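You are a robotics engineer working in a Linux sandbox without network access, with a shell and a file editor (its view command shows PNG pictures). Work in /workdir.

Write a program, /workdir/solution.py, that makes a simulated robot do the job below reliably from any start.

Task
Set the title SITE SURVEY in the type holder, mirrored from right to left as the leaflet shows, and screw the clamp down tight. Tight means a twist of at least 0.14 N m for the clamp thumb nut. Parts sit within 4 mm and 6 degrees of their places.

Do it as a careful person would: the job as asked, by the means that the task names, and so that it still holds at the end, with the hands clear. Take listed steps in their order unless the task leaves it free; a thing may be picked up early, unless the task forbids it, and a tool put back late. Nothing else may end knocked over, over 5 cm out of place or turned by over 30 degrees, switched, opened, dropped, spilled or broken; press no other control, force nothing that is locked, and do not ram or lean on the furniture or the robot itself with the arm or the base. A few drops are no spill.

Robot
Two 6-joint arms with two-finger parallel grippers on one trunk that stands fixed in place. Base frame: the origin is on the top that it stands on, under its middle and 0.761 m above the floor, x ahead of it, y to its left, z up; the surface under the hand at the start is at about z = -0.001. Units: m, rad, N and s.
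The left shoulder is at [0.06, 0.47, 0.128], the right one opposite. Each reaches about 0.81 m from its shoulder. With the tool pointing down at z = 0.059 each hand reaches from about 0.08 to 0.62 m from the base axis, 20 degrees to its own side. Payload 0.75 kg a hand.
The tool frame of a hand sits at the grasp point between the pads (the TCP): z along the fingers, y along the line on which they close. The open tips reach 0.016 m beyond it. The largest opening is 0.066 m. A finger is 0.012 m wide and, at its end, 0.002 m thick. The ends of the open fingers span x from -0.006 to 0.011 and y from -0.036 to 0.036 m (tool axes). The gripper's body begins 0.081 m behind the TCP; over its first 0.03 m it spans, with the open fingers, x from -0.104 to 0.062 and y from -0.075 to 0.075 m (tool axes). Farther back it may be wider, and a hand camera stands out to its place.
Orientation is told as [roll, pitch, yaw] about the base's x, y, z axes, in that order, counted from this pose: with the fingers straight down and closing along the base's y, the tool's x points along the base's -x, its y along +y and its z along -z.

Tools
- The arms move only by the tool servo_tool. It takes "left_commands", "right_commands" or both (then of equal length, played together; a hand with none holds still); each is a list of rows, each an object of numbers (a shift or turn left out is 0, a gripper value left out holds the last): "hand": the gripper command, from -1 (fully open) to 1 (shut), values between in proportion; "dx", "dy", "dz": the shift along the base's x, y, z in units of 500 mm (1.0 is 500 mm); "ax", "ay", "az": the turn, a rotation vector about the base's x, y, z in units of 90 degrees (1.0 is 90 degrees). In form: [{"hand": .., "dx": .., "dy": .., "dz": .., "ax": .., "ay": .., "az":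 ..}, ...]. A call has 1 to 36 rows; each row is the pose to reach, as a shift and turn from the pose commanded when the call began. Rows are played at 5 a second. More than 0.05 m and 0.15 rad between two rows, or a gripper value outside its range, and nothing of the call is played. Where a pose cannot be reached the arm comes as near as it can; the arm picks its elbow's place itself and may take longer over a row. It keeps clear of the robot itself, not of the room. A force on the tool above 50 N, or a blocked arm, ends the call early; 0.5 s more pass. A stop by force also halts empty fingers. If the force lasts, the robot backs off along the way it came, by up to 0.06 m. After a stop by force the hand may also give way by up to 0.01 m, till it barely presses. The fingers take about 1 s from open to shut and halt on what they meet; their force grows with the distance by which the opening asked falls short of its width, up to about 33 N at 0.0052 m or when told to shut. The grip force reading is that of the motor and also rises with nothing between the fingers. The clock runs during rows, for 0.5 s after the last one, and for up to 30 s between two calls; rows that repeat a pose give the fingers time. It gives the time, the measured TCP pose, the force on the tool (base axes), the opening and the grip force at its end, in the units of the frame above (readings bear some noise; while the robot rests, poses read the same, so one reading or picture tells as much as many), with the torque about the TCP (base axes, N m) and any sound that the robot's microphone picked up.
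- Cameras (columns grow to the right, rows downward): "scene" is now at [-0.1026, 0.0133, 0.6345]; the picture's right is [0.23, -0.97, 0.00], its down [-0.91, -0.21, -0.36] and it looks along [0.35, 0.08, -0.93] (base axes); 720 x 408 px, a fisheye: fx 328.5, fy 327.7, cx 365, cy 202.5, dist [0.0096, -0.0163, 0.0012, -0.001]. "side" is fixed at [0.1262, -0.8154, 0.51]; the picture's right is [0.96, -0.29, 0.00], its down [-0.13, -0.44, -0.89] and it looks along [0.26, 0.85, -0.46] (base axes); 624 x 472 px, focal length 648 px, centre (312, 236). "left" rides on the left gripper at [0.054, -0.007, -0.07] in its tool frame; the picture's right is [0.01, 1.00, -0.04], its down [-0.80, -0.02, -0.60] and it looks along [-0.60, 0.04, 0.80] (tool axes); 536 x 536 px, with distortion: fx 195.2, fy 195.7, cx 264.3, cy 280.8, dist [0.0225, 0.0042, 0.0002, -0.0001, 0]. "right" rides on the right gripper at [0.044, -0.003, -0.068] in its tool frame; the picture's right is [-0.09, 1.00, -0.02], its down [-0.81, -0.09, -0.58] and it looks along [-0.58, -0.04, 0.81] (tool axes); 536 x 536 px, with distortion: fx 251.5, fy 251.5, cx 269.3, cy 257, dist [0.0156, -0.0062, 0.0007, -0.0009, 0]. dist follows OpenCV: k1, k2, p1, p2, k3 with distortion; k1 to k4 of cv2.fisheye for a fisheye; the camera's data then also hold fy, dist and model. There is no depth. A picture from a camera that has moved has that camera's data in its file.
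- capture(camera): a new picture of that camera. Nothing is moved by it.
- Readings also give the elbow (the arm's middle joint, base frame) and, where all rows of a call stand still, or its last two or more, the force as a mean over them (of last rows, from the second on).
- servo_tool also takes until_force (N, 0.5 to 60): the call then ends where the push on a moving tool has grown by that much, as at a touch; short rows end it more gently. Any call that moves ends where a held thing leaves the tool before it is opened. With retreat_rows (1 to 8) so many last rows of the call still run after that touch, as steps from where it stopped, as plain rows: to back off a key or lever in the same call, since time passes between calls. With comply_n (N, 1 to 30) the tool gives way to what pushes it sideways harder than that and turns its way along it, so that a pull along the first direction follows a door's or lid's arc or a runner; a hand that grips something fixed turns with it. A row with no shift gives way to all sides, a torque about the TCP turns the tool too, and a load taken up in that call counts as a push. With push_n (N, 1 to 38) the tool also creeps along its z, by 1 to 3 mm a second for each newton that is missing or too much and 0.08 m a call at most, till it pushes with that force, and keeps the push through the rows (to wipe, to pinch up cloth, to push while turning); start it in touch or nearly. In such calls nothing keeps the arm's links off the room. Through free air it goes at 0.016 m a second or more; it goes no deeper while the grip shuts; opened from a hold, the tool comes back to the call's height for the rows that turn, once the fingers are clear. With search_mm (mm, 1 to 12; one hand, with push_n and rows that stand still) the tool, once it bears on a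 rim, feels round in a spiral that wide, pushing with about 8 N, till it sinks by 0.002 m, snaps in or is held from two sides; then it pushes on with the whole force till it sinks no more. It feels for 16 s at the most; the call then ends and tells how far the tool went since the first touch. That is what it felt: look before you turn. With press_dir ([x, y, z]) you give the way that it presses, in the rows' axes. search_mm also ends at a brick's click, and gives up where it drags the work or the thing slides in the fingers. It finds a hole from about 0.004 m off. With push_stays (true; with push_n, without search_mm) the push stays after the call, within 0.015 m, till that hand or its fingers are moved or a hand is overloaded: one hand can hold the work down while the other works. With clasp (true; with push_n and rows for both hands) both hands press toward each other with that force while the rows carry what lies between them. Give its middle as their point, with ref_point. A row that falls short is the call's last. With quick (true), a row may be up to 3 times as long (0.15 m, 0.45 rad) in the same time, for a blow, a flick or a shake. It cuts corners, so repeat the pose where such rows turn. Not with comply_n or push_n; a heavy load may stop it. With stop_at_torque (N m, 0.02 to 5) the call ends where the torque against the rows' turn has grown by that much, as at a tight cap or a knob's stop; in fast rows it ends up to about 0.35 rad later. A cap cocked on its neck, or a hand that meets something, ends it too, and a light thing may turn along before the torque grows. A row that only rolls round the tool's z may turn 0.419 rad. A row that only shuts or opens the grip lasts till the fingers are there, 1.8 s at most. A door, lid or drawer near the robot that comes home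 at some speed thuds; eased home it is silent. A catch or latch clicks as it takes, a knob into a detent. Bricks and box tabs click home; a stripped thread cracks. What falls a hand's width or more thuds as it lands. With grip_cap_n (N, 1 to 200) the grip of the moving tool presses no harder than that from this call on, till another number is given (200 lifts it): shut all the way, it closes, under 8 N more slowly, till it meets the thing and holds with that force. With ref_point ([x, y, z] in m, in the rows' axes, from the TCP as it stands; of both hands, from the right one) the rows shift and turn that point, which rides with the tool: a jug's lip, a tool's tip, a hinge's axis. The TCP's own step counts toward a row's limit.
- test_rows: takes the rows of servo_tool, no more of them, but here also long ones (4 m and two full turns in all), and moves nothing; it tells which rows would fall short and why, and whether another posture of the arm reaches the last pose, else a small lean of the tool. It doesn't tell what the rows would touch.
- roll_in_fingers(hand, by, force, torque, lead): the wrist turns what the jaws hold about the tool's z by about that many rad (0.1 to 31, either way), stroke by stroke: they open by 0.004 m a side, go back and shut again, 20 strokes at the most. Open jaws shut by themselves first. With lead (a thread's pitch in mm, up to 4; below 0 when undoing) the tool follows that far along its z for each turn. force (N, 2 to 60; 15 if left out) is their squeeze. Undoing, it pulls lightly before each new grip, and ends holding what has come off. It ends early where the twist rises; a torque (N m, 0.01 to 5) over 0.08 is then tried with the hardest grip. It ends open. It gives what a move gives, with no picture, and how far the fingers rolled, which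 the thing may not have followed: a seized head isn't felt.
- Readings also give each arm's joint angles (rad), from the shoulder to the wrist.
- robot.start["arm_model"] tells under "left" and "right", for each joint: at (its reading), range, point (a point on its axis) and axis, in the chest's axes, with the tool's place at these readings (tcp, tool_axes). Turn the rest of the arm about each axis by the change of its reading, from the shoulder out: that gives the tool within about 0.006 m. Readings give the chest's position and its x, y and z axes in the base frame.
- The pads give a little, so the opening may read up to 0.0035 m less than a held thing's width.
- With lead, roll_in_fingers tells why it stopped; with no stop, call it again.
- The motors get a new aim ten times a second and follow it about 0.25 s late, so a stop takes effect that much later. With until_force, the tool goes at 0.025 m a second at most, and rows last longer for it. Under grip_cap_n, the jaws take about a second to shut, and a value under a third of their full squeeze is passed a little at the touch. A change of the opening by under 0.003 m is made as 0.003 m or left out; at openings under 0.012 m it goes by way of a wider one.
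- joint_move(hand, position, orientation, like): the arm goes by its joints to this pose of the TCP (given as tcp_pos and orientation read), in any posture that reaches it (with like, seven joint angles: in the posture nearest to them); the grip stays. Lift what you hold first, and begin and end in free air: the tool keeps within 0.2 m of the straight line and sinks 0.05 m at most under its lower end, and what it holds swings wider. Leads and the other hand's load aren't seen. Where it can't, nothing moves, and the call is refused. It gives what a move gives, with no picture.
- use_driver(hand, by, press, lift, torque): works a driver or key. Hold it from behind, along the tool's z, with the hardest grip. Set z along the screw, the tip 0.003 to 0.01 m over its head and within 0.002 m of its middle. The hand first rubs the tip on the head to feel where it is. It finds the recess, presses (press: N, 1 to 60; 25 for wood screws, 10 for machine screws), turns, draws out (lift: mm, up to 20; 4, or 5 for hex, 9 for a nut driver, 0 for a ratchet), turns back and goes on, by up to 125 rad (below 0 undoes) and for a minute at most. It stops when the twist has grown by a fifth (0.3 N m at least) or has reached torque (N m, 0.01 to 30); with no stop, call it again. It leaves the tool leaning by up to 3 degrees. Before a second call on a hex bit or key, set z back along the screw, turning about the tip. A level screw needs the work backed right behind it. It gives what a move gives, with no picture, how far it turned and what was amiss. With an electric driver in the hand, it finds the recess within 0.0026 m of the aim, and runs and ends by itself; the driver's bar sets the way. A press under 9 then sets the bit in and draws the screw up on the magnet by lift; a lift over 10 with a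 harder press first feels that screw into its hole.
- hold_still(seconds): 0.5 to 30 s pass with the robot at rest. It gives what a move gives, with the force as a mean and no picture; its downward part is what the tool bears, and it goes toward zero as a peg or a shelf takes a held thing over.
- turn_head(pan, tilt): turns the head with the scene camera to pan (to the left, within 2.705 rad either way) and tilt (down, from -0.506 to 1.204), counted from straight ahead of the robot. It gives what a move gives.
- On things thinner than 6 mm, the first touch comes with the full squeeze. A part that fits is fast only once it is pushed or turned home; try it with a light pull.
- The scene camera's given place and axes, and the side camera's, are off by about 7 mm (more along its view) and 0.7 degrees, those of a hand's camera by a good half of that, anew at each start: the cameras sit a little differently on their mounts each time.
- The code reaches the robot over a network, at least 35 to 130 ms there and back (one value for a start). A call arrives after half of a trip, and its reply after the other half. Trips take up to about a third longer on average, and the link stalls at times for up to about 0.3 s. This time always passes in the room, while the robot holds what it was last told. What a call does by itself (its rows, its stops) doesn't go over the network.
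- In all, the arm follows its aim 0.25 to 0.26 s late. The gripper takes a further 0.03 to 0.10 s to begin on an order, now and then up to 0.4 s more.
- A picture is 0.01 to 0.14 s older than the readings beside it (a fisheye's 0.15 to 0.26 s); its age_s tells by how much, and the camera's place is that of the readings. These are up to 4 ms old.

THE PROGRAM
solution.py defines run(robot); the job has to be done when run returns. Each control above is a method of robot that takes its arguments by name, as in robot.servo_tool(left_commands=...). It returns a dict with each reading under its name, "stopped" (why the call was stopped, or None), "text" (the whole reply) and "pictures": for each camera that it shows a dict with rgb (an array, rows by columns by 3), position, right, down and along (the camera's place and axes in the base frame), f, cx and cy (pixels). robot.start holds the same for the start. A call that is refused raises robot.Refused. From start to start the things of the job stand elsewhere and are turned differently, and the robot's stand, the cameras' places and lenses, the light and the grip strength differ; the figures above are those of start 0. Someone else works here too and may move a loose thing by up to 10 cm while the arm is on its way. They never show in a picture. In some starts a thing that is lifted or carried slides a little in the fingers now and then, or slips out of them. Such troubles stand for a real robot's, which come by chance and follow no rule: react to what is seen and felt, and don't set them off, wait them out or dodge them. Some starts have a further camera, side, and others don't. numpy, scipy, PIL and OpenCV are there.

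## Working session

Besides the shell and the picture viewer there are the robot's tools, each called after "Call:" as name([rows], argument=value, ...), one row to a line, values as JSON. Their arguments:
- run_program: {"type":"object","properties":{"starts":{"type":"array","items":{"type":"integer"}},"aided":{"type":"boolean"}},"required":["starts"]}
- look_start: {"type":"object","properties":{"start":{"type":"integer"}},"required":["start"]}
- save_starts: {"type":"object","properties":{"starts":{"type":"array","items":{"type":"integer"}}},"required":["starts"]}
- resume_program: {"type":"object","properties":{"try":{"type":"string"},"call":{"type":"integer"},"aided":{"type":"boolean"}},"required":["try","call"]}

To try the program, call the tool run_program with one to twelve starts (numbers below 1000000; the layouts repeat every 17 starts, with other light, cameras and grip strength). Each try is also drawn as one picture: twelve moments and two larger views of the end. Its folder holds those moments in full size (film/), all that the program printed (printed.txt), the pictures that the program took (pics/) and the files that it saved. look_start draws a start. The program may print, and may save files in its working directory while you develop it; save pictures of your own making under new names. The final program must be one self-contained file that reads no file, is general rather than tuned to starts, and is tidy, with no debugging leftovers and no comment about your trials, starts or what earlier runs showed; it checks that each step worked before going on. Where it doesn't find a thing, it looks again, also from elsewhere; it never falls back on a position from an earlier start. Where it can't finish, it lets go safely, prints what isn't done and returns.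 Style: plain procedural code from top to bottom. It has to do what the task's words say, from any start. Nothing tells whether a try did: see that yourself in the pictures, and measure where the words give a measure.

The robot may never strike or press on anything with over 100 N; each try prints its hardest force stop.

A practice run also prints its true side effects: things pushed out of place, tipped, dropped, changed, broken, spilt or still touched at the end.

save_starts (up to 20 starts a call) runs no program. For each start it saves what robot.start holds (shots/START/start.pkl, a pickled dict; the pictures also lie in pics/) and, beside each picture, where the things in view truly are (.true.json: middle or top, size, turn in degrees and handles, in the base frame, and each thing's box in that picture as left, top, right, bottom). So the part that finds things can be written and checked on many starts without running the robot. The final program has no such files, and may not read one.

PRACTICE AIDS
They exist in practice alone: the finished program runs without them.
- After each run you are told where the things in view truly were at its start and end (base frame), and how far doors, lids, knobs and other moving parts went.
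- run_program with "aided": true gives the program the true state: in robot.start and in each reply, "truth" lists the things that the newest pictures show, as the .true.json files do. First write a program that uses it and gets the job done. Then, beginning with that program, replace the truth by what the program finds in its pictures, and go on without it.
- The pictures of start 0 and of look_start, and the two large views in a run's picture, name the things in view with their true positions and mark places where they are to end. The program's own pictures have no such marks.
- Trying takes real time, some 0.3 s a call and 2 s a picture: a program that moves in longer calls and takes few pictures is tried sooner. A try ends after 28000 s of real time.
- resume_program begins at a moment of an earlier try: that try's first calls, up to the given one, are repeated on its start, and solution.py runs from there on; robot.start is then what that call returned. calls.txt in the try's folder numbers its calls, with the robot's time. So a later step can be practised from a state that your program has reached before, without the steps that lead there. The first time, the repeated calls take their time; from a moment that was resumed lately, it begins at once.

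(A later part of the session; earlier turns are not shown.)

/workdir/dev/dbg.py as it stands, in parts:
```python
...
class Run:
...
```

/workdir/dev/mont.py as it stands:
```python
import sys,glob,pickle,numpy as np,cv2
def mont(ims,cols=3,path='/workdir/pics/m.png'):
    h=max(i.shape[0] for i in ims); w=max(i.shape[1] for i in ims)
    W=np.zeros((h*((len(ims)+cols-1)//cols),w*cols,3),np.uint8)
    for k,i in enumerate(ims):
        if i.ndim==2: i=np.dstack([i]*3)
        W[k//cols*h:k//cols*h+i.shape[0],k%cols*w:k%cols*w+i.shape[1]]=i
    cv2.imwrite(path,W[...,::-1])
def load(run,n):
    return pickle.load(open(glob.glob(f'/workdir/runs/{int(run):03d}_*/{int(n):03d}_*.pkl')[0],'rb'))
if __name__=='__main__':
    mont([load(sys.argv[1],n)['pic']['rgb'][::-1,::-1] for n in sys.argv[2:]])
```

```bash
cd /workdir && cat src/g_handle.py src/h_clamp.py src/i_main.py src/x_main.py
```

```text
# ---------------------------------------------------------------- looking around

def travel(arm, tool, gap=None, height=TRAVEL_HEIGHT):
    """Lifts the hand and brings it over a pose, once the other arm is out of the way."""
    park(arm['other'])
    arm['busy'] = True
    now = tool_pose(arm)
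    way = [raised(arm, now, height)] * int(raised(arm, now, height)[2, 3] > now[2, 3] + 5)
    go(arm, *way, raised(arm, tool, height), gap=gap)


def park(arm):
    if arm['busy']:
        go(arm, raised(arm, tool_pose(arm), 90), tool_pose(arm, arm['parked']), speed=45)
        arm['busy'] = False


def survey(arm, shift):
    """Pictures of this arm's half of the mat; they also calibrate the arm."""
    views = []
    for x, y in ((-40, 280), (70, 280), (60, 100), (-40, 90), (-140, 100), (-140, 270)):
        travel(arm, pose(np.array([x, y * arm['side'], 150]) + shift, TOOL_DOWN), FULL_GAP)
        views.append(look(arm))
    anchor_grid(arm, views)
    if not sum(find_fingertips(arm, view, 12) for view in views[:4]):
        raise Mishap('the %s camera does not show its fingertips' % arm['name'])
    for view in views:
        prepare(view, view['camera'] @ inverse(mount_of(arm, arm['cal'])))
        DEBUG_view(arm, dict(view, survey=True))
    DEBUG('cal', arm['cal'][:5], np.degrees(arm['cal'][5:14]), arm['cal'][14:17])
    return views


def look_from(arm, place, yaw):
    """A close, slanting view of a place; at no yaw the camera is on the robot's side of it."""
    axes = turn(yaw * EZ) @ TOOL_DOWN
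    travel(arm, pose(place + 25 * axes[:, 0], axes), FULL_GAP, max(place[2] + 30, 45))
    return look(arm)


def nearest_arm(job, place):
    return max(job['arms'], key=lambda arm: joints_for(arm, pose(place, TOOL_DOWN))[2])


def inspect(job, place):
    """Looks at a place from all sides, and lists a missing part that lies there."""
    arm = nearest_arm(job, place)
    straight = joints_for(arm, pose(place, TOOL_DOWN))[5]
    views = [look_from(arm, place, arm['side'] * (roll - straight)) for roll in (2.4, 1.2, 0, -1.2, -2.4)]
    part = upright_part(views, place)
    DEBUG('inspect', place, part)
    if part:
        job['parts'].append(part)


def look_around(job):
    """Finds the holder and all loose parts anew, each time from somewhat other places."""
    shift = min(job['surveys'], 1) * turn(2.4 * job['surveys'] * EZ) @ [20, 0, -15]
    job['surveys'] += 1
    views = []
    for arm in sorted(job['arms'], key=lambda arm: not arm['busy']):
        views += survey(arm, shift)
    for place in take_stock(job, views)[:2]:
        if set(missing(job)) - {BAR} and unexplained(job, [place]):
            inspect(job, place)


def refit_holder(job, views):
    """The holder has a little play between its stops."""
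    frame, share = fit(views, edges_of(HOLDER), job['holder'], LEVEL / [5, 5, 1, 1, 1, 30], (2, 1, 0.6))
    DEBUG('refit', share, DEBUG_offset(np.eye(4), frame))
    if share > 0.4:
        job['holder'] = frame


# ---------------------------------------------------------------- handling

GRIP_FORCE, FULL_FORCE = 20, 200


def relocate(arm, part, reach):
    """Looks at a part from close by and corrects its frame."""
    view = look(arm)
    frames = frames_around(part['frame'], lattice([reach, reach, 0], 1), [0, -0.08, 0.08])
    frame, share = search([view], edges_of(part['kind']), frames, LEVEL, 2)
    DEBUG('relocate', repr(part['kind']), share, DEBUG_offset(part['frame'], frame))
    if share < 0.55:
        raise Mishap('the part %r is no longer where it was' % part['kind'])
    part['frame'] = frame


def in_fingers(tool, shift, pitch):
    """How a held part may move: it slides between the pads and pivots about the line they close on."""
    axes = tool[:3, :3].T
    return np.block([[axes * [[shift], [0.5], [shift]], 0 * axes], [0 * axes, axes * [[0.02], [pitch], [0.02]]]])


def pick_up(move):
    arm, part, scale = move['arm'], move['part'], move['arm']['cal'][SCALE]
    DEBUG('MOVE', repr(part['kind']), arm['name'], 'cost', move['cost'], 'lean', np.degrees([lean_of(part['frame'] @ move['grip']), lean_of(move['goal'] @ move['grip'])]), 'opening', move['opening'], part['frame'][:3, 3], 'to', move['goal'][:3, 3])
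    travel(arm, part['frame'] @ move['grip'], move['opening'] * scale)
    relocate(arm, part, 4)
    go(arm, shifted(part['frame'] @ move['grip'], 1.5 * EZ), speed=20)
    relocate(arm, part, 2)
    settle(arm, part['frame'] @ move['grip'], (0.9, 0.9, 0.8))
    play(arm, [arm['aim']], gap=0, grip_cap_n=FULL_FORCE if part['kind'] == BAR else GRIP_FORCE)
    DEBUG('gripped', arm['gap'] / scale, move['width'], arm['reply'][arm['name'] + '_grasp_force'])
    if not -4.5 < arm['gap'] / scale - move['width'] < 1.5:
        raise Mishap('the fingers did not close on the part %r' % part['kind'])
    view = look(arm)
    frames = frames_around(part['frame'], lattice([2, 2, 0], 1))
    frame, share = search([view], edges_of(part['kind']), frames, FREELY * [1, 1, 0.03, 0.03, 0.03, 1], 2)
    DEBUG('seat', share, DEBUG_offset(inverse(move['grip']), inverse(view['tool']) @ frame), 'moved', DEBUG_offset(part['frame'], frame))
    if share < 0.45:
        raise Mishap('the part %r is not seen between the fingers' % part['kind'])
    arm['held'] = {'part': part, 'seat': inverse(view['tool']) @ frame, 'gap': arm['gap'], 'share': share}


def check_hold(arm):
    """Looks how the part sits in the fingers now. Gives the view."""
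    held, view = arm['held'], look(arm)
    if arm['gap'] < held['gap'] - 5:
        raise Mishap('the part %r slipped out of the fingers' % held['part']['kind'])
    edges, tool = edges_of(held['part']['kind']), view['tool']
    frame, share = fit([view], edges, tool @ held['seat'], in_fingers(tool, 0.7, 0.02))
    if share < 0.8 * held['share']:
        DEBUG('slid?', share)
        frames = np.array([tool @ pose(shift + TIP_Z * EZ, turn(pitch * EY)) @ pose(-TIP_Z * EZ) @ held['seat']
                           for shift in lattice([8, 0, 8], 1) for pitch in np.radians(np.arange(-24, 25, 4))])
        frame, share = max((frame, share), search([view], edges, frames, in_fingers(tool, 3, 0.1), 5),
                           key=lambda found: found[1])
    DEBUG('hold', share, DEBUG_offset(held['seat'], inverse(view['tool']) @ frame), 'at', DEBUG_offset(np.eye(4), frame), 'gap', arm['gap'], DEBUG_truth(arm, frame))
    if share < 0.4:
        raise Mishap('the part %r has shifted in the fingers' % held['part']['kind'])
    held['seat'] = inverse(tool) @ frame
    return view


def carrying(arm, frame):
    """The tool pose that brings the held part to this frame."""
    return frame @ inverse(arm['held']['seat'])


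def held_frame(arm):
    return tool_pose(arm) @ arm['held']['seat']


def relax(arm, gap=None, **options):
    """Commands the pose that the hand has, so that it presses on nothing."""
    play(arm, [aim_for(arm, arm['q'], np.zeros(6))], gap, **options)


def let_go(arm, wider):
    play(arm, [arm['aim']], gap=arm['gap'] + wider)
    arm['held'] = None
    go(arm, raised(arm, tool_pose(arm)), speed=15)


def put_down(arm, goal):
    part = arm['held']['part']
    travel(arm, carrying(arm, goal))
    check_hold(arm)
    go(arm, carrying(arm, shifted(goal, 8 * EZ)), speed=20)
    check_hold(arm)
    go(arm, carrying(arm, shifted(goal, -1 * EZ)), speed=4, free=False)
    for _ in range(3):
        DEBUG('down', DEBUG_offset(goal, held_frame(arm)))
        if held_frame(arm)[2, 3] > goal[2, 3] + 0.6:
            nudge(arm, carrying(arm, shifted(goal, -1 * EZ)), free=False)
    part['frame'] = pose(np.r_[held_frame(arm)[:2, 3], goal[2, 3]], goal[:3, :3])
    let_go(arm, 10)
    relocate(arm, part, 4)


def fetch(job, options):
    """Picks up the next part by one of these options, after standing it up or bringing it into reach."""
    kind = ORDER[len(job['mounted'])]
    parts = [part for part in job['parts'] if part['kind'] == kind]
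    parts = [part for part in parts if over_holder(job, part['frame'][:3, 3])] or parts
    if not parts:
        raise Mishap('the part %r was not found' % kind)
    for _ in range(6):
        moves = [move for move in (best_move(job, part, options) for part in parts) if move]
        if moves:
            move = min(moves, key=lambda move: move['cost'])
            pick_up(move)
            return move['arm'], move['goal']
        move = staging_move(job, min(parts, key=lambda part: tilt_of(part['frame'])), options)
        pick_up(move)
        put_down(move['arm'], move['goal'])
    raise Mishap('the part %r could not be brought into reach' % kind)


# ---------------------------------------------------------------- the title

def next_seat(job):
    """Where the next part belongs in the holder's frame. The title runs from right to left."""
    count = len(job['mounted'])
    size = SIZES[ORDER[count]]
    if ORDER[count] == NUT:
        return pose([STUD_X, (-1) ** count * STUD_Y, FLOOR + SIZES[BAR][2] + size[2] / 2])
    if ORDER[count] == BAR:
        return pose([STUD_X - BORE_X, 0, FLOOR + size[2] / 2])
    edge = job['mounted'][-1][1, 3] + SIZES[ORDER[count - 1]][1] / 2 if count else -CHANNEL_END
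    return pose([WALL_X, edge, FLOOR] + size * [-0.5, 0.5, 0.5])


def count_as_mounted(job, part, seat):
    job['parts'] = [other for other in job['parts'] if other is not part]
    job['mounted'].append(seat)


def set_piece(job):
    """Lowers the next piece into the channel and pushes it against the wall and the row."""
    count, seat = len(job['mounted']), next_seat(job)
    widths = [SIZES[kind][1] for kind in TITLE]
    loose = np.clip(seat[1, 3] - widths[count] / 2 - sum(widths[:count]) + CHANNEL_END, 0, 3)
    arm, slot = fetch(job, setting_options(job, TITLE[count], job['holder'] @ seat))
    part, local = arm['held']['part'], inverse(job['holder']) @ slot

    def beside(x, y, z):
        return carrying(arm, job['holder'] @ shifted(local, [x, y, z]))

    side = 3.5
    travel(arm, beside(-2.5, side + 1, 30))
    check_hold(arm)
    settle(arm, beside(-2.5, side, 28), (1.5, 1.5, 3))
    go(arm, beside(-2.5, side, 13), speed=10)
    refit_holder(job, [check_hold(arm)])
    if count == len(TITLE) - 1:
        go(arm, beside(-2.5, -2 - loose, 13), speed=3, free=False)
        side = 0.5 - loose
        DEBUG('packed', loose, DEBUG_offset(slot, held_frame(arm)))
    settle(arm, beside(-2.5, side, 13), (1, 1.2 if side > 1 else 0.7, 2))
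    for step in ((-2.5, side, 5.5), (2, side, 5.5), (2, side, -1.5), (1, -2.5 - loose, -0.5)):
        go(arm, beside(*step), speed=3, free=False)
        DEBUG('step', DEBUG_offset(slot, held_frame(arm)), arm['reply'][arm['name'] + '_contact_force'])
    relax(arm)
    let_go(arm, 7.5)
    check_piece(job, part, [look(arm), look_from(arm, slot[:3, 3], -0.5)])


def check_piece(job, part, views):
    """Counts a piece as set if it stands in its slot. If it is seen to be off, it is taken again."""
    refit_holder(job, views)
    seat = next_seat(job)
    slot = job['holder'] @ seat
    frames = frames_around(slot, lattice([3, 3, 2], 1))
    part['frame'], share = search(views, edges_of(part['kind']), frames, FREELY * [1, 1, 0.3, 0.2, 0.2, 1])
    error = offset(slot, part['frame'])
    DEBUG('SET', repr(part['kind']), share, DEBUG_offset(slot, part['frame']), 'y', seat[1, 3] + error[1], DEBUG_truth(None, part['frame']))
    if share < 0.4:
        raise Mishap('the piece %r is not seen in its slot' % part['kind'])
    if (np.abs(error) < [1.5, 1.8, 1.2, 0.07, 0.07, 0.06]).all():
        count_as_mounted(job, part, shifted(seat, error[1] * EY))


# ---------------------------------------------------------------- the clamp

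STROKE_END = 2.6
TIGHT_TWIST = 0.24


def over_stud(job, kind, seat):
    """The frame in which a part that belongs at this seat just touches the studs' tips."""
    return job['holder'] @ pose([seat[0, 3], seat[1, 3], STUD_TOP + SIZES[kind][2] / 2], seat[:3, :3])


def lower_onto_stud(job, arm, seat, depth):
    """Lines the held part up with the studs and lowers it till they reach this far into it."""
    for _ in range(4):
        kind = arm['held']['part']['kind']
        go(arm, carrying(arm, shifted(over_stud(job, kind, seat), 6 * EZ)), speed=10)
        refit_holder(job, [check_hold(arm)])
        entry = over_stud(job, kind, seat)
        settle(arm, carrying(arm, shifted(entry, 3 * EZ)), (0.5, 0.5, 1.5))
        for push in (1, 2, 3, 4, 4, 4):
            sunk = entry[2, 3] - held_frame(arm)[2, 3]
            nudge(arm, carrying(arm, shifted(entry, -(push + np.clip(sunk, 0, depth - 2)) * EZ)), free=False)
            DEBUG('lower', DEBUG_offset(entry, held_frame(arm)), arm['reply'][arm['name'] + '_contact_force'])
            if held_frame(arm)[2, 3] < entry[2, 3] - depth:
                break
        check_hold(arm)
        if held_frame(arm)[2, 3] < entry[2, 3] - depth + 0.7 and tilt_of(held_frame(arm)) * SIZES[kind][1] < 3:
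            return
    raise Mishap('the part %r did not go onto the stud' % kind)


def lay_bar(job):
    """Lays the bar over both studs, with its nose toward the type."""
    seat = next_seat(job)
    arm, goal = fetch(job, bar_options(job, shifted(over_stud(job, BAR, seat), 4 * EZ)))
    part = arm['held']['part']
    travel(arm, carrying(arm, goal), height=52)
    check_hold(arm)
    lower_onto_stud(job, arm, seat, 2)
    let_go(arm, 4.5)
    goal = job['holder'] @ seat
    views = [look(arm), look_from(arm, goal[:3, 3], 0)]
    frames = np.array([goal @ pose(rise * EZ, turn(slope * EX)) for rise in range(21) for slope in np.arange(-14, 15) / 70])
    part['frame'], share = search(views, edges_of(BAR), frames, sloping(goal))
    DEBUG('BAR', share, DEBUG_offset(goal, part['frame']), DEBUG_truth(None, part['frame']))
    if share < 0.4:
        raise Mishap('the bar is not seen on its studs')
    if (np.abs(offset(goal, part['frame'])) < [2, 2, 2, 0.02, 0.08, 0.03]).all():
        count_as_mounted(job, part, seat)


def start_nut(job):
    """Puts a nut on its stud and starts it on the thread."""
    seat = next_seat(job)
    arm, goal = fetch(job, nut_options(job, over_stud(job, NUT, seat)))
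    part = arm['held']['part']
    travel(arm, carrying(arm, goal))
    check_hold(arm)
    lower_onto_stud(job, arm, inverse(job['holder']) @ goal, 4)
    pressed = pose(over_stud(job, NUT, seat)[:3, 3] - 7.5 * EZ, goal[:3, :3])
    go(arm, *[carrying(arm, pressed @ pose(axes=turn(-0.125 * step * EZ))) for step in range(12)], free=False)
    DEBUG('started', DEBUG_offset(goal, held_frame(arm)), arm['reply'][arm['name'] + '_contact_force'])
    count_as_mounted(job, part, seat)
    relax(arm)
    let_go(arm, 9)


def around_nut(arm, nut, roll):
    """The tool pose that has the nut in the middle of the pads and the wrist over the stud. The roll
    of the last joint counts clockwise."""
    grip = grip_on(arm, EY, unit(np.array([np.mean(TIP_X), 0, -HAND - TIP_Z])), 4 * EZ)
    return nut @ pose(axes=turn(-(roll + arm['side'] * joints_for(arm, nut @ grip)[5]) * EZ)) @ grip


def roll_to(arm, nut, roll):
    """Rolls the hand round the nut. Gives the twist that it reads then, the joint's friction included."""
    now = -arm['side'] * arm['q'][5]
    rolls = np.linspace(now, roll, int(abs(roll - now) / 0.4) + 2)[1:]
    play(arm, [aim_for(arm, joints_for(arm, around_nut(arm, nut, each)), np.zeros(6)) for each in rolls], quick=True)
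    return arm['reply'][arm['name'] + '_torque'][2]


def nut_on_stud(job, arm):
    """The frame of the nut that was put on last, from a new picture."""
    view = look(arm)
    refit_holder(job, [view])
    frames = frames_around(job['holder'] @ shifted(job['mounted'][-1], 5 * EZ), lattice([0, 0, 7], 1))
    nut, share = search([view], edges_of(NUT), frames, FREELY[2:3], 1)
    DEBUG('nut', nut[2, 3], share, DEBUG_truth(arm, nut))
    if share < 0.45:
        job['mounted'].pop()
        raise Mishap('the nut is not seen on its stud')
    return nut


def tighten_nut(job):
    """Runs the nut down stroke by stroke, near the bar in short steps, till it takes the full twist."""
    seated = job['holder'] @ job['mounted'][-1]
    arm = nearest_arm(job, seated[:3, 3])
    opening = (SIZES[NUT][0] + 9) * arm['cal'][SCALE]
    travel(arm, around_nut(arm, seated, 0), opening)
    above = shifted(seated, tool_pose(arm)[:3, 3] - around_nut(arm, seated, 0)[:3, 3])
    friction = np.median([roll_to(arm, above, roll) for roll in np.arange(1, 6) * 0.3])
    roll_to(arm, above, -STROKE_END)
    go(arm, shifted(around_nut(arm, nut_on_stud(job, arm), -STROKE_END), 2 * EZ), speed=10)
    for _ in range(16):
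        nut = nut_on_stud(job, arm)
        height = nut[2, 3] - seated[2, 3]
        settle(arm, around_nut(arm, nut, -STROKE_END), (1.2, 1.2, 1.2))
        relax(arm, 0, grip_cap_n=GRIP_FORCE if height > 1.9 else FULL_FORCE)
        DEBUG(' grip', apply(inverse(tool_pose(arm)), nut[:3, 3]).round(1), arm['gap'], friction)
        if arm['gap'] < SIZES[NUT][0] * arm['cal'][SCALE] - 4.5:
            raise Mishap('the fingers did not close on the nut')
        roll, twist, resisted = -STROKE_END, 0, 0
        if height > 1.9:
            DEBUG(' stroke', roll_to(arm, shifted(nut, -(2.5 if height > 6 else 1) * EZ), STROKE_END))
        while height <= 1.9 and roll < STROKE_END - 0.2 and twist < TIGHT_TWIST and resisted < 6:
            roll += 0.1 if twist > 0.08 else 0.3
            twist = roll_to(arm, nut, roll) - friction
            resisted += twist > 0.08
            DEBUG(' twist', roll, twist, arm['gap'])
        relax(arm, opening)
        if twist >= TIGHT_TWIST:
            go(arm, raised(arm, tool_pose(arm)), speed=15)
            if nut_on_stud(job, arm)[2, 3] > seated[2, 3] + 2:
                raise Mishap('the nut binds before it reaches the bar')
            job['tight'] += 1
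            return
        roll_to(arm, nut, -STROKE_END)
    raise Mishap('the nut did not come tight')


# ---------------------------------------------------------------- the job

def start_job(robot, job):
    """Parks both arms and finds the mat roughly."""
    arms = [new_arm(robot, name) for name in ('left', 'right')]
    for arm, other in zip(arms, arms[::-1]):
        joint_move(arm, arm['parked'])
        arm.update(other=other, busy=False, held=None)
    origin, yaw, scale = find_mat(robot)
    for arm in arms:
        arm['cal'][ORIGIN], arm['cal'][YAW], arm['cal'][SCALE] = origin, yaw, scale
    job['arms'] = arms


def next_step(job):
    count = len(job['mounted'])
    if count < len(TITLE):
        set_piece(job)
    elif count == len(TITLE):
        lay_bar(job)
    elif ORDER[:count].count(NUT) == job['tight']:
        start_nut(job)
    else:
        tighten_nut(job)


def set_aside(job, arm):
    """Puts the held part down on the nearest free spot, the way up that it is."""
    part, frame = arm['held']['part'], held_frame(arm)
    level = turn(np.cross(frame[:3, :3] @ upper_side(frame), EZ)) @ frame[:3, :3]
    height = SIZES[part['kind']] @ np.abs(upper_side(frame)) / 2
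    goals = [pose(place + height * EZ, level) for place in free_spots(job, part, 30)]
    if part['kind'] == BAR or not goals:
        goals = [part['frame']]
    put_down(arm, min(goals, key=lambda goal: strain(arm, carrying(arm, goal)) + np.linalg.norm(goal - frame) / 500))


def free_hands(job):
    """Lets go safely of what a hand holds and lifts it clear."""
    for arm in job['arms']:
        if arm['busy']:
            note(arm, arm['robot'].hold_still(seconds=0.5))
            if arm['held'] and arm['gap'] > arm['held']['gap'] - 3:
                try:
                    set_aside(job, arm)
                except Mishap as mishap:
                    print('While putting a part aside:', mishap)
            let_go(arm, 8)
            joint_move(arm, aim_for(arm, joints_for(arm, within_reach(arm, raised(arm, tool_pose(arm), 100))), np.zeros(6)))


def work(robot, job):
    """Does step after step. After a mishap it frees the hands and looks at everything anew."""
    informed = False
    for _ in range(60):
        try:
            if not informed:
                free_hands(job)
                look_around(job)
                informed = True
            DEBUG_checkpoint(job)
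            next_step(job)
            if job['tight'] == 2:
                return
        except (Mishap, robot.Refused) as mishap:
            print('Trying again:', mishap)
            DEBUG('MISHAP', mishap)
            informed = False
            if job['surveys'] > 5 or 'not found' in str(mishap):
                break
    raise Failure('too many steps went wrong')


def run(robot):
    robot = DEBUG_Spy(robot)
    job = {'arms': [], 'parts': [], 'mounted': [], 'tight': 0, 'surveys': 0}
    try:
        start_job(robot, job)
        work(robot, job)
        print('done')
    except Failure as failure:
        print('Not done:', failure, len(job['mounted']), job['tight'])
        free_hands(job)
    finally:
        DEBUG_end()
    for arm in job['arms']:
        park(arm)
```

```bash
cd /workdir && cat src/debug.py mk.sh mkres.sh lg sub.py dev/dbg.py dev/crop.py dev/jl.py dev/data.py; ls runs | tail -30; ls dev
```

```text
import pickle, time
np.set_printoptions(precision=2, suppress=True, linewidth=200)
DBG = {'n': 0, 'log': [], 't': 0}
DBG_FILE = open('log.txt', 'w')
def DEBUG(*a):
    print('[%d %.0f]' % (DBG['n'], DBG['t']), *[round(float(x), 3) if isinstance(x, (float, np.floating)) else x for x in a], file=DBG_FILE, flush=True)
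def DEBUG_note(arm, reply):
    DBG['t'] = reply['time']
    DBG['log'].append(dict(name=arm['name'], aim=arm.get('aim'), q=arm['q'], gap=arm['gap'], t=reply['time'], f=reply[arm['name'] + '_contact_force'], tq=reply[arm['name'] + '_torque'], gf=reply[arm['name'] + '_grasp_force'], ja=np.delete(reply[arm['name'] + '_joint angles'], 2), el=reply[arm['name'] + '_elbow'], p=reply[arm['name'] + '_tcp_pos'], o=reply[arm['name'] + '_orientation'], ch=reply['chest position']))
    extra = [l for l in reply['text'].split('\n') if not l.startswith(('time', 'left_', 'right_', 'chest', 'head')) and 'joints allow' not in l]
    if reply['stopped'] or extra: DEBUG('REPLY', reply['stopped'], extra)
def DEBUG_picture(arm, picture, view):
    DBG['n'] += 1
    view['n'] = DBG['n']; view['stated'] = stated_camera(picture)
def DEBUG_view(arm, view):
    v = {k: x for k, x in view.items() if not (isinstance(x, np.ndarray) and x.size > 10000)}
    v['jpg'] = cv2.imencode('.png', view['rgb'].astype(np.uint8))[1].tobytes() if 0 else None
    v['sum'] = int(view['rgb'].astype(np.uint8).sum())
    v['arm'] = {k: x for k, x in arm.items() if k not in ('robot', 'reply', 'other') and not (isinstance(x, np.ndarray) and x.size > 10000)}
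    DBG.setdefault('views', []).append(pickle.loads(pickle.dumps(v)))
def DEBUG_end():
    pickle.dump(DBG, open('dbg.pkl', 'wb'))
def DEBUG_settle(k, error):
    DBG.setdefault('settle', []).append((k, error))
def DEBUG_offset(a, b):
    o = offset(a, b)
    return np.r_[o[:3], np.degrees(o[3:])].round(1)
class DEBUG_Spy:
    def __init__(self, robot): self.robot = robot; DBG.setdefault('calls', 0)
    def __getattr__(self, k):
        f = getattr(self.robot, k)
        if k in ('start', 'Refused'): return f
        def g(**kw):
            DBG['calls'] += 1
            r = f(**kw)
            if k == 'capture':
                DBG['truth'] = r.get('truth', []); DBG.setdefault('truths', {})[DBG['n'] + 1] = DBG['truth']
            return r
        return g
def DEBUG_checkpoint(job):
    robots = [arm.pop('robot') for arm in job['arms']]
    DBG.setdefault('checkpoints', {})[DBG['calls']] = pickle.dumps(job)
    for arm, robot in zip(job['arms'], robots): arm['robot'] = robot
    DEBUG('checkpoint', DBG['calls'])
def DEBUG_resume(robot):
    import base64
    job = pickle.loads(base64.b64decode(DEBUG_STATE))
    for arm in job['arms']: arm['robot'] = robot
    return job
def DEBUG_truth(arm, frame):
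    arm = arm or DBG['views'][-1]['arm']
    ts = [t for t in DBG.get('truth', []) if 'centre' in t and 'yaw' in t and t['name'] not in ('type holder', 'type job board')]
    if not ts: return ''
    cal = arm['cal'].copy()
    for t in DBG['truth']:
        if t['name'] == 'type job board': DBG['board'] = t['centre']
    if 'board' in DBG: cal[ORIGIN] = 1000 * np.array(DBG['board'])
    ps = [base_to_mat(pose(1000 * np.array(t['centre'])), cal)[:3, 3] - frame[:3, 3] for t in ts]
    i = int(np.argmin(np.linalg.norm(ps, axis=1)))
    return 'TRUE %s %s yaw %d tilt %s' % (ts[i]['name'].replace('brass ', '').replace(' letter', ''), ps[i].round(1), ts[i]['yaw'] + 90 - np.degrees(cal[YAW]), ts[i].get('tilt'))
#!/bin/bash
# usage: mk.sh main.py  -> builds a debug solution.py
cd /workdir/src; cat [a-m]_*.py debug.py $@ > ../solution.py; python3 -m py_compile ../solution.py
#!/bin/bash
# mkres.sh MAIN RUN START CALL
cd /workdir; ./mk.sh $1
python3 - $2 $3 $4 <<'P'
import sys,pickle,base64
D=pickle.load(open('/workdir/runs/%03d_start%s/dbg.pkl'%(int(sys.argv[1]),sys.argv[2]),'rb'))
c=int(sys.argv[3])
open('/workdir/solution.py','a').write('\nDEBUG_STATE=%r\nDBG["calls"]=%d\n'%(base64.b64encode(D['checkpoints'][c]).decode(),c))
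P
#!/bin/bash
# lg RUN START [grep pattern]
grep -v '\] grid\|\] anchor\|\] tips\|\] cal\|\] mat' /workdir/runs/$(printf %03d $1)_start$2/log.txt | sed 's/  */ /g; s/\[ /[/g; s/ \]/]/g; s/-0\. /0 /g; s/\. / /g' | grep -a "${3:-.}" | cut -c1-${W:-220}
def sub(p,a,b):
    p='/workdir/src/'+p; s=open(p).read(); assert s.count(a)==1,(p,a,s.count(a)); open(p,'w').write(s.replace(a,b))
def func(p,name,text):
    """replace a whole top-level function"""
    import re
    p='/workdir/src/'+p; s=open(p).read(); a=s.index('def %s('%name); m=re.search(r'\n\n\n',s[a:]); b=a+m.start() if m else len(s.rstrip())
    open(p,'w').write(s[:a]+text.strip('\n')+s[b:])
import sys,glob,pickle,numpy as np,cv2,time
from mont import mont
src=''.join(open(f).read() for f in sorted(glob.glob('/workdir/src/[a-m]_*.py')))+open('/workdir/src/debug.py').read()
open('/tmp/lib_all.py','w').write(src)
exec(compile(src,'/tmp/lib_all.py','exec'))
class Run:
    def __init__(s,run,start):
        s.dir=glob.glob(f'/workdir/runs/{int(run):03d}_start{start}')[0]
        s.D=pickle.load(open(s.dir+'/dbg.pkl','rb'))
        s.files=[f for f in sorted(glob.glob(s.dir+'/pics/*.png'),key=lambda f:int(f.split('/')[-1].split('_')[0])) if ('left' in f or 'right' in f) and '/000_' not in f]
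        s.views={v['n']:v for v in s.D.get('views',[])}
        s.n0=min(s.views) if s.views else 1
    def rgb(s,n): return np.ascontiguousarray(cv2.imread(s.files[n-s.n0])[...,::-1])
    def view(s,n):
        v=dict(s.views[n]); v['rgb']=s.rgb(n).astype(np.float32); return v
if __name__=='__main__':
    r=Run(sys.argv[1],sys.argv[2]); z=float(sys.argv[3])
    ims=[cv2.resize(r.rgb(int(n)),None,fx=z,fy=z,interpolation=cv2.INTER_AREA) for n in sys.argv[4:]]
    for i,n in zip(ims,sys.argv[4:]): cv2.putText(i,n,(5,20),0,0.6,(255,0,0),2)
    mont(ims,max(1,int(3/z)))
DBG_FILE=sys.stdout
from dbg import *
r=Run(sys.argv[1],sys.argv[2]); ims=[]
for n in sys.argv[3:]:
    im=cv2.resize(r.rgb(int(n))[90:330,148:388],None,fx=1.6,fy=1.6,interpolation=cv2.INTER_CUBIC); cv2.putText(im,n,(5,20),0,0.6,(255,0,0),2); ims.append(im)
mont(ims,4)
from dbg import *
r=Run(sys.argv[1],sys.argv[2])
for l in r.D['log']:
    if float(sys.argv[3])<=l['t']<=float(sys.argv[4]) and l['aim'] is not None:
        print('%.1f %s'%(l['t'],l['name'][0]), ' '.join('%.2f'%x for x in l['q']),'| lag',' '.join('%d'%x for x in 1000*(l['aim']-l['q'])),'| p',' '.join('%.1f'%(1000*x) for x in l['p']),'| g %.0f'%l['gap'],'f',' '.join('%d'%x for x in l['f']))
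from dbg import *
RUNS=[(8,3)]+[(9,s) for s in (0,1,2,4,5,6,7,8,13,77777)]
def things(r,n):
    v=r.views[n]; cal=v['arm']['cal']; out=[]
    if v.get('survey'):
        k=n
        while k in r.views and r.views[k].get('survey') and r.views[k]['arm']['name']==v['arm']['name']: k+=1
        if k not in r.views: return []
        cal=r.views[k]['arm']['cal']
    for t in r.D['truth'][n]:
        if 'centre' not in t or 'yaw' not in t: continue
        P=base_to_mat(pose(1000*np.array(t['centre']),turn(np.radians(t['yaw']+90)*EZ)),cal)
        nm=t['name']
        kind=nm[6].upper() if nm.startswith('brass') else {'word spacer':'spacer','clamp thumb nut':'nut','type clamp bar':'bar','type holder':'holder'}.get(nm)
        if kind: out.append((kind,P,t.get('tilt',0)))
    return out
def plane(view,frame,half,res):
    a=np.arange(-half,half+1e-6,res)
    X,Y=np.meshgrid(-a,-a,indexing='ij')
    return sample(view['rgb'],project(view,apply(frame,np.stack([X,Y,0*X],-1))))
def tipfit(v):
    arm=v['arm']; tool=v['camera']@inverse(mount_of(arm,arm['cal'])); prepare(v,tool)
    u=dict(v,free=np.ones_like(v['free']))
    T,sh=search([u],finger_edges(v['gap']),frames_around(tool,lattice([12]*3,1.5)),FREELY[:3],1)
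    return tool,T,sh
def draw(im,view,edges,frame,z=1,col=(255,0,0)):
    _,px,_,ok=seen_edges(view,edges,frame)
    for u in ((px[ok]+.5)*z).astype(int):
        if 0<=u[1]<im.shape[0] and 0<=u[0]<im.shape[1]: im[u[1],u[0]]=col
def tune(cases,model,p,freedom,its=5,prior=1.0,reach=(1.5,1,1,.6,.6)):
    """cases: list of [views, frame]; model(p, case)->edges ; fits shared params p"""
    p=np.array(p,float); p0=p.copy()
    for it in range(its):
        H=np.eye(len(p))/prior**2; g=(p-p0)/prior**2; sh=[]
        for c in cases:
            E=model(p,c); c[1],s=fit(c[0],E,c[1],freedom,(reach[it],reach[it])); sh.append(s)
            if s<0.3: continue
            dP=np.stack([(model(p+1e-4*e,c)[:,:3]-E[:,:3])/1e-4@c[1][:3,:3].T for e in np.eye(len(p))],-1)
            A=[];b=[]
            for v in c[0]:
                e,S,cl=edge_errors(v,E,c[1],reach[it])
                if not len(e): continue
                ok=seen_edges(v,E,c[1])[3]; w=np.sqrt(cl)/(1+(e/np.maximum(1.2,.7*reach[it]*np.linalg.norm(S[:,:3],axis=1)))**2)
                A.append(np.c_[np.einsum('ni,nik->nk',S[:,:3],dP[ok]),S@freedom.T]*w[:,None]); b.append(e*w)
            A=np.vstack(A); b=np.concatenate(b); n=len(p); M=A.T@A; r=A.T@b; K=M[:n,n:]@np.linalg.inv(M[n:,n:]+np.eye(len(freedom)))
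            H+=M[:n,:n]-K@M[n:,:n]; g=g+r[:n]-K@r[n:]
        p=p-np.linalg.solve(H,g)
    print(p,'n',len(cases),'share',np.percentile(sh,[0,10,50,90]))
    return p
def prepared(r,n):
    v=r.view(n); name=v['arm']['name']
    if not hasattr(r,'tools'): r.tools={}
    if name not in r.tools:
        k=[m for m in r.views if r.views[m]['arm']['name']==name][:3]
        w,T,sh=max([(w,)+tipfit(w)[1:] for w in map(r.view,k)],key=lambda x:x[2]); r.tools[name]=inverse(w['camera'])@T
    prepare(v,v['camera']@r.tools[name]); return v
def all_things(r):
    out={}
    for n in r.views:
        for t in r.D['truth'][n]:
            if 'centre' in t and 'yaw' in t: out.setdefault((t['name'],tuple(t['centre'])),t)
    from truth import truth
    b=[t for t in truth(int(r.dir.split('start')[-1])) if t['name']=='type job board']+[t for t in out.values() if t['name']=='type job board']
    cal=r.views[max(r.views)]['arm']['cal'].copy(); cal[ORIGIN]=1000*np.array(b[0]['centre']); res=[]
    for t in out.values():
        nm=t['name']; kind=nm[6].upper() if nm.startswith('brass') else {'word spacer':' ','clamp thumb nut':'nut','type clamp bar':'bar'}.get(nm)
        if kind: res.append((kind,base_to_mat(pose(1000*np.array(t['centre']),turn(np.radians(t['yaw']+90)*EZ)),cal),t.get('tilt',0)))
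    return res
def job_of(r):
    V=[prepared(r,n) for n in range(1,13)]; arms=[]
    for name in ('left','right'):
        ns=[n for n in r.views if r.views[n]['arm']['name']==name]; arms.append(r.views[ns[-1]]['arm'])
    job={'arms':arms,'set':[]}
    job['holder'],_=seek_holder(best_views(V,np.zeros(3),4)); job['bar'],_=seek_bar(V,job['holder']); take_stock(job,V); job['views']=V
    return job
005_start2
005_start3
006_start4
007_start4
008_start3
009_start0
009_start1
009_start13
009_start2
009_start4
009_start5
009_start6
009_start7
009_start77777
009_start8
010_start0
011_start0
012_start0
013_start0
014_start0
015_start0
016_start0
017_start0
018_start0
019_start0
019_start1
019_start13
019_start2
019_start3
019_start4
avg.pkl
base.py
cen.pkl
crop.py
data.py
dbg.py
faces.pkl
found.pkl
jl.py
kin.py
log.txt
meas.py
mont.py
poses4.pkl
t1.py
t10.py
t11.py
t12.py
t13.py
t14.py
t15.py
t16.py
t17.py
t18.py
t19.py
t2.py
t20.py
t21.py
t22.py
t3.py
t4.py
t5.py
t6.py
t7.py
t8.py
t9.py
truth.py
vis.py
```

```bash
cd /workdir && ls runs/019_start0 runs/019_start0/film; ls runs/*.png 2>/dev/null | tail; W=170 ./lg 19 0 | head -90
```

```text
runs/019_start0:
calls.txt
dbg.pkl
film
film.png
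log.txt
pics
printed.txt
solution.py

runs/019_start0/film:
00_0s.png
01_18s.png
02_51s.png
03_81s.png
04_106s.png
05_141s.png
06_177s.png
07_224s.png
08_277s.png
09_345s.png
10_425s.png
11_501s.png
[12 34] holder 0.936 [0 -0.1 0 0 0 -0.]
[12 34] bar [0.51, 0.8, 0.51, 0.8] [-114 -4.7 10.1 0 0 177.6] 0.007
[12 34] stock bar(-114,-4) E(-152,84) (-151,187) V(-136,236) S(-132,-201) nut(-96,268) U(-65,-20) L(-44,-274) Y(-27,219) S(-15,-308) I(-11,139) E(52,-168) nut(59,-339) T(
[12 34] strays 32 0.27(-36,36) 0.25(-132,12) 0.24(-162,382) 0.21(-88,-2) 0.20(-40,-12) 0.17(18,-92) 0.14(16,96) 0.13(-14,398) missing []
[12 34] checkpoint 30
[12 34] MOVE 'S' right cost -0.1 lean [0 0.] opening 37.0 [-132.51 -201.01 11.6] to [10.5 -74.99 21.]
[13 44] relocate 'S' 0.852 [0.2 0 0 0 0 0.3]
[14 46] relocate 'S' 0.848 [-0.1 0 0 0 0 -0.]
[14 48] gripped 20.27 21.0 19.2
[15 48] seat 0.829 [0.4 -0.2 -1.5 0.2 0 -0.6] moved [-0.4 -0.9 0 0 0.1 1.]
[16 51] hold 0.776 [-0.1 0 0.2 0.4 -0.3 -0.1] at [6.9 -69.9 57.9 0.2 -0.4 0.2] gap 20.0 TRUE s [-1.2 -0.5 -0.2] yaw 0 tilt 0
[17 53] hold 0.804 [-0.1 0.1 0.3 -0.3 -0.1 0.1] at [6.8 -72.3 32.5 0 0.7 -0.3] gap 20.0 TRUE s [-1.2 -0.2 -0.] yaw 0 tilt 1
[17 53] refit 0.843 [0 -0.1 0 0 0 0.]
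[17 55] step [-2.3 2.3 7.2 -0.1 0.1 -0.2] [2.1, 1.6, 2.0]
[17 56] step [-0.1 3.8 5.2 -0.2 0.3 0.2] [-9.3, -10.6, -0.7]
[17 57] step [0.1 4 -0.2 -0.2 0.4 0.2] [3.9, 6.3, 8.8]
[17 58] step [-0.5 0.3 0.3 0.4 0.1 0.1] [9.3, 15.4, -1.4]
[19 66] refit 0.818 [0.1 -0.1 0 0 0 0.]
[19 66] SET 'S' 0.788 [-0.4 0.2 0.4 -0.4 -1.2 -0.2] y -74.665 TRUE s [-0.8 0.1 -0.1] yaw 0 tilt 0
[19 66] checkpoint 51
[19 66] MOVE 'I' left cost 0.256 lean [8 8.] opening 37.0 [-11.37 139.18 11.6] to [10.62 -62.79 21.]
[20 76] relocate 'I' 0.921 [0 0.1 0 0 0 -0.4]
[21 78] relocate 'I' 0.934 [0 0.1 0 0 0 -0.5]
[21 81] gripped 20.01 21.0 16.9
[22 81] seat 0.951 [0.4 0.2 -0.1 -0.1 0.2 0.2] moved [0 -0.1 0 0 0.1 -0.5]
[23 90] hold 0.819 [0 -0.1 0.1 0.2 -0.4 0.] at [5.9 -57.5 56.2 0.8 0.1 -0.2] gap 19.8 TRUE i [0.8 0.4 -0.5] yaw 0 tilt 1
[24 92] hold 0.883 [-0.1 0.1 -0.1 0.2 -0.3 -0.1] at [6.8 -59.5 32.8 0.4 -0.1 0.2] gap 19.8 TRUE i [0.8 -0.6 -0.4] yaw 0 tilt 0
[24 92] refit 0.878 [0 0 0 0 0 0.]
[24 95] step [-2.8 2.2 9.2 -0.2 -0.2 -0.2] [1.7, -2.3, 2.6]
[24 96] step [-0.2 2.1 5.8 -0.2 -0.1 -0.2] [-4.8, 6.6, -0.1]
[24 97] step [-0.2 2 0.3 -0.2 0 -0.1] [0.1, -0.9, 4.2]
[24 98] step [0.3 -0.3 0.4 0.5 0.4 -0.2] [1.5, -2.1, 9.8]
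[26 106] refit 0.878 [0.4 -0.5 0 0 0 0.]
[26 106] SET 'I' 0.794 [-1.2 0.1 0.5 -0.1 2.5 -0.2] y -62.576 TRUE i [1.8 -0.3 -0.2] yaw 0 tilt 0
[26 106] checkpoint 77
[26 106] MOVE 'T' left cost 0.156 lean [4 4.] opening 37.0 [70.74 243.97 11.6] to [10.87 -50.64 21.]
[27 110] relocate 'T' 0.92 [0 0 0 0 0 -0.]
[28 112] relocate 'T' 0.895 [0 0 0 0 0 -0.3]
[28 115] gripped 20.247 21.0 18.3
[29 115] seat 0.937 [0.3 0.1 -1.1 -0.4 0 0.1] moved [-0.1 0 0 0 0 -0.4]
[30 123] hold 0.838 [0.1 -0.1 0 0.5 -0.4 -0.1] at [8.2 -46.5 57.7 0.3 -0.4 -0.2] gap 20.0 TRUE t [-0.1 -0.5 0.] yaw 0 tilt 0
[31 125] hold 0.838 [-0.2 0 0.1 0.3 -0.2 -0.1] at [7.1 -46.4 31.3 0.3 0.1 0.4] gap 20.0 TRUE t [0 -0.5 0.1] yaw 0 tilt 1
[31 125] refit 0.893 [0.3 -0.4 0 0 0 0.]
[31 130] step [-3.7 3.4 5.3 0.1 -0.1 -0.] [3.2, -6.0, 1.5]
[31 131] step [0 1.8 8.4 -0.1 0.1 -0.3] [-10.5, 15.9, -2.0]
[31 132] step [0 1.7 0.7 -0.1 0.1 -0.2] [8.2, -13.5, 4.5]
[31 133] step [0.1 0.3 0.4 0.3 0.4 0.2] [-12.0, 20.0, -1.1]
[33 141] refit 0.867 [0.4 -0.4 0 0 0 -0.]
[33 141] SET 'T' 0.836 [-0.1 -0.2 0.4 -0.3 -0.1 -0.7] y -50.368 TRUE t [0.2 -0.4 -0.1] yaw 0 tilt 0
[33 141] checkpoint 104
[33 141] MOVE 'E' right cost -0.043 lean [0 0.] opening 37.0 [52.56 -168.61 11.6] to [10.93 -36.05 21.]
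[34 148] relocate 'E' 0.188 [4 -0.1 0 0 0 -7.]
[34 148] MISHAP the part 'E' is no longer where it was
[46 179] holder 0.866 [0.4 -0.5 0 0 0 0.]
[46 179] bar [0.49, 0.81, 0.49, 0.81] [-114 -4.8 10.1 0 0.1 177.5] 0.077
[46 179] stock bar(-114,-4) E(-152,84) (-151,187) V(-136,236) nut(-96,268) U(-65,-20) L(-44,-274) Y(-27,219) S(-15,-308) E(55,-107) nut(59,-339) R(103,-202)
[46 179] strays 29 0.39(22,88) 0.29(-28,-70) 0.26(-138,-36) 0.26(-162,318) 0.24(-48,400) 0.23(-36,32) 0.19(-92,-8) 0.17(-24,90) missing []
[46 179] checkpoint 136
[46 179] MOVE 'E' right cost -0.044 lean [0 0.] opening 37.0 [55.35 -107.91 11.6] to [10.95 -36.12 21.]
[47 190] relocate 'E' 0.889 [0.1 0 0 0 0 0.3]
[48 192] relocate 'E' 0.84 [0 0 0 0 0 -0.]
[48 195] gripped 20.065 21.0 19.6
[49 195] seat 0.835 [-1.4 -0.1 -3.2 0.1 -0.7 0.8] moved [-1.1 -1.5 0 -0.1 0 -0.9]
[50 199] hold 0.808 [0.1 0 0.2 0.3 -0.5 -0.3] at [8.5 -31.2 57.8 0.7 -0.5 -0.] gap 19.8 TRUE e [-0.4 -0.8 0.] yaw 0 tilt 0
[51 201] hold 0.794 [-0.4 0 0 -0.1 -0.9 0.] at [6.2 -34.5 24.4 0.5 0.4 0.] gap 19.8 TRUE e [-0.4 -1.4 -0.1] yaw 0 tilt 1
[51 201] refit 0.805 [0.4 -0.3 0 0 0 -0.]
[51 204] step [-3.9 1.6 3.2 -0.3 0.5 0.1] [-8.6, -12.5, 3.1]
[51 205] step [-0.1 3.5 3.3 -0.2 0.3 -0.2] [-10.7, -15.5, -1.7]
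[51 206] step [-0.1 3.7 0.4 -0.1 0.2 -0.1] [6.9, 9.9, 9.8]
[51 207] step [-0.5 0.9 0.4 0.4 -0.2 0.1] [10.8, 17.9, 0.3]
[53 215] refit 0.761 [0.4 -0.5 0 0 0 -0.]
[53 215] SET 'E' 0.79 [-0.7 0.4 0.6 -0.9 0 0.7] y -35.292 TRUE e [-0.4 -0.4 -0.3] yaw 0 tilt 0
[53 215] checkpoint 163
[53 215] MOVE ' ' left cost -0.053 lean [0 0.] opening 37.0 [-151.83 187.46 9.4] to [10.9 -23.71 18.8]
[54 224] relocate ' ' 0.903 [-0.1 0.1 0 0 0 -0.2]
[55 225] relocate ' ' 0.885 [-0.2 0.1 0 0 0 -0.6]
[55 228] gripped 20.052 21.0 17.2
[56 228] seat 0.93 [0.2 0.1 0.9 -0.2 0.3 0.7] moved [-0.9 0 0 0 0 -1.1]
[57 234] hold 0.905 [0 -0.1 0.1 0.1 -0.7 0.1] at [9.1 -18.7 52.6 0 -1.1 179.9] gap 19.8 TRUE word spacer [0.2 0 0.] yaw 0 tilt 0
[58 236] hold 0.748 [-0.1 0 0 0 -0.2 0.2] at [7 -19.3 28.1 0.6 -0.7 179.8] gap 19.8 TRUE word spacer [0.3 -0.2 0.3] yaw 0 tilt 0
[58 236] refit 0.829 [0.4 -0.4 0 0 0 -0.]
[58 238] step [-3.1 4.1 3.9 0.4 0.1 -0.2] [8.1, -13.9, 0.8]
[58 239] step [0.1 3.7 5.4 0.2 0 -0.3] [-10.4, 13.7, -1.9]
[58 240] step [-0.1 3.5 -0.2 0.1 0.1 -0.4] [-7.7, 11.0, 4.9]
[58 241] step [0.2 0.1 0.1 0.7 0.3 -0.1] [-12.5, 19.0, 1.5]
[60 248] refit 0.852 [0.5 -0.4 0 0 0 -0.1]
[60 248] SET ' ' 0.719 [-1.4 0.5 0.2 -0.2 1.9 0.2] y -22.742 TRUE word spacer [0.7 0.5 0.3] yaw 0 tilt 0
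[60 248] checkpoint 187
[60 248] MOVE 'S' right cost 0.15 lean [4 4.] opening 37.0 [-15.42 -308.7 11.6] to [10.97 -10.4 21.]
[61 257] relocate 'S' 0.888 [0.3 0.1 0 0 0 -0.3]
```

View /workdir/start0/pics/000_scene.png

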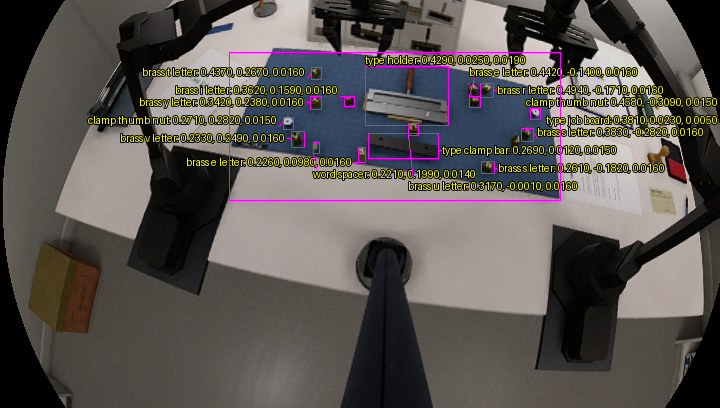

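```bash
cd /workdir && W=190 ./lg 19 0 | tail -42; cd dev; python3 - <<'E'
from dbg import *
r=Run(19,0); print(max(r.views))
E
```

```text
[95 404] refit 0.837 [0.6 -0.6 0 0 0 0.]
[95 404] SET 'E' 0.876 [-0.5 0.5 0.7 -0.4 0.4 -0.6] y 56.026 TRUE e [-1 0 -0.5] yaw 0 tilt 0
[95 404] checkpoint 321
[95 404] MOVE 'Y' left cost -0.1 lean [0 0.] opening 37.0 [-27.26 219.68 11.6] to [11.01 71.07 21.]
[96 407] relocate 'Y' 0.906 [0 -0.1 0 0 0 -0.6]
[97 408] relocate 'Y' 0.913 [0 0.1 0 0 0 0.2]
[97 411] gripped 20.264 21.0 17.5
[98 411] seat 0.898 [-0.8 0 -0.1 -0.5 -0.1 0.6] moved [0.2 -0.5 0 -0.1 0.1 -0.8]
[99 414] hold 0.867 [-0.1 0 0 0.1 -0.6 0.1] at [7.3 76.7 57.7 1 -0.2 0.] gap 20.0 TRUE y [-1 0.1 0.] yaw 1 tilt 0
[100 416] hold 0.86 [-0.1 -0.1 0.1 0.3 -0.2 -0.1] at [7.6 77.2 32.1 0.6 -0.2 0.3] gap 20.0 TRUE y [-1.3 -0.4 -0.7] yaw 1 tilt 0
[100 416] refit 0.785 [0.3 -0.4 0 0 0 -0.]
[100 418] packed 1.126 [-1.4 -0.4 11.6 0.4 0 -0.2]
[100 419] step [-2.8 0 5.5 0 0 -0.] [1.7, -4.0, 1.5]
[100 420] step [0 0.8 2.6 0.3 0.2 -0.1] [-8.4, 8.6, -0.2]
[100 421] step [-0.1 -0.5 0.2 0.1 0.1 -0.1] [-1.9, -1.1, 9.7]
[100 422] step [-0.1 -0.6 0.3 0.4 0.3 -0.3] [-10.0, 11.4, 4.4]
[102 430] refit 0.807 [0.4 -0.6 0 0 0 -0.1]
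[102 430] SET 'Y' 0.824 [0.1 -0.5 0.3 1.1 -1 0.3] y 71.225 TRUE y [-1 -0.1 -0.] yaw 0 tilt 0
[102 430] checkpoint 345
[102 430] MOVE 'bar' left cost 0.001 lean [0.08 0.] opening 46.1 [-114.05 -4.75 10.07] to [-15.43 -0.57 37.]
[103 433] relocate 'bar' 0.87 [-0.1 0 0 0 0 -0.1]
[104 434] relocate 'bar' 0.89 [0 0.2 0 0 0 0.]
[104 436] gripped 29.18 30.1 33.0
[105 436] seat 0.887 [0.7 0 1.4 -0.6 0.1 -0.2] moved [-1.1 0.9 0 0.3 0 -0.2]
[106 443] hold 0.756 [0.2 0 -0.1 -0.1 -0.1 0.] at [-15.4 -1 49 0 0 0.1] gap 28.8 TRUE type clamp bar [0.2 -0.4 -0.3] yaw 0 tilt 0
[107 444] hold 0.748 [-0.1 -0.1 -0.5 0 0.5 -0.1] at [-16.4 0.7 39.1 -0.5 0.3 -0.1] gap 28.8 TRUE type clamp bar [0.2 0 -0.6] yaw 0 tilt 0
[107 444] refit 0.365 [0.4 -0.2 0 0 0 -0.1]
[107 448] lower [-0.1 0.6 -1.7 -0.3 0.3 0.1] [-6.5, 9.3, -0.4]
[107 449] lower [0.2 0.1 -1.6 -0.5 0.2 -0.1] [4.6, -6.4, 1.9]
[107 450] lower [0.3 -0.2 -1.5 -0.4 -0.1 -0.1] [-5.1, 9.7, 1.3]
[107 451] lower [0.3 -0.4 -1.6 -0.4 -0.2 0.1] [0.2, 0.5, 2.8]
[107 451] lower [0.4 -0.5 -1.6 -0.4 -0.2 -0.] [-3.4, 3.4, 3.0]
[107 452] lower [0.4 -0.5 -1.6 -0.4 -0.2 -0.] [0.8, -0.5, 3.7]
[108 452] hold 0.839 [0.1 0 -0.1 0 0.1 0.] at [-15 -1.2 31.7 -0.4 -0.1 -0.1] gap 28.8 TRUE type clamp bar [-0.2 -0.2 -1.3] yaw 0 tilt 0
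[110 458] BAR 0.383 [-0.4 0.3 0.3 -8.3 -0.1 1.3] TRUE type clamp bar [0.6 -1.1 0.5] yaw 0 tilt 0
[110 458] MISHAP the bar is not seen on its studs
[122 490] holder 0.71 [0 -0.7 0 0 0 -0.3]
[122 490] bar [0.39, 0.41, 0.41, 0.38] [86 -5.6 5 2.3 2.4 87.5] 3.055
[122 490] stock nut(-96,268) L(-44,-274) nut(59,-339) A(93,-165)
[122 490] strays 34 0.65(-22,-92) 0.56(-20,90) 0.46(-112,-32) 0.39(-40,-50) 0.34(-110,38) 0.32(-40,54) 0.29(-38,-12) 0.24(-162,380) missing ['bar']
[122 490] checkpoint 402
[122 490] MISHAP the part 'bar' was not found
122
```

```bash
cd /workdir/dev; python3 dbg.py 19 0 1 106 107 108 109 110 116
```

```text
(no output)
```

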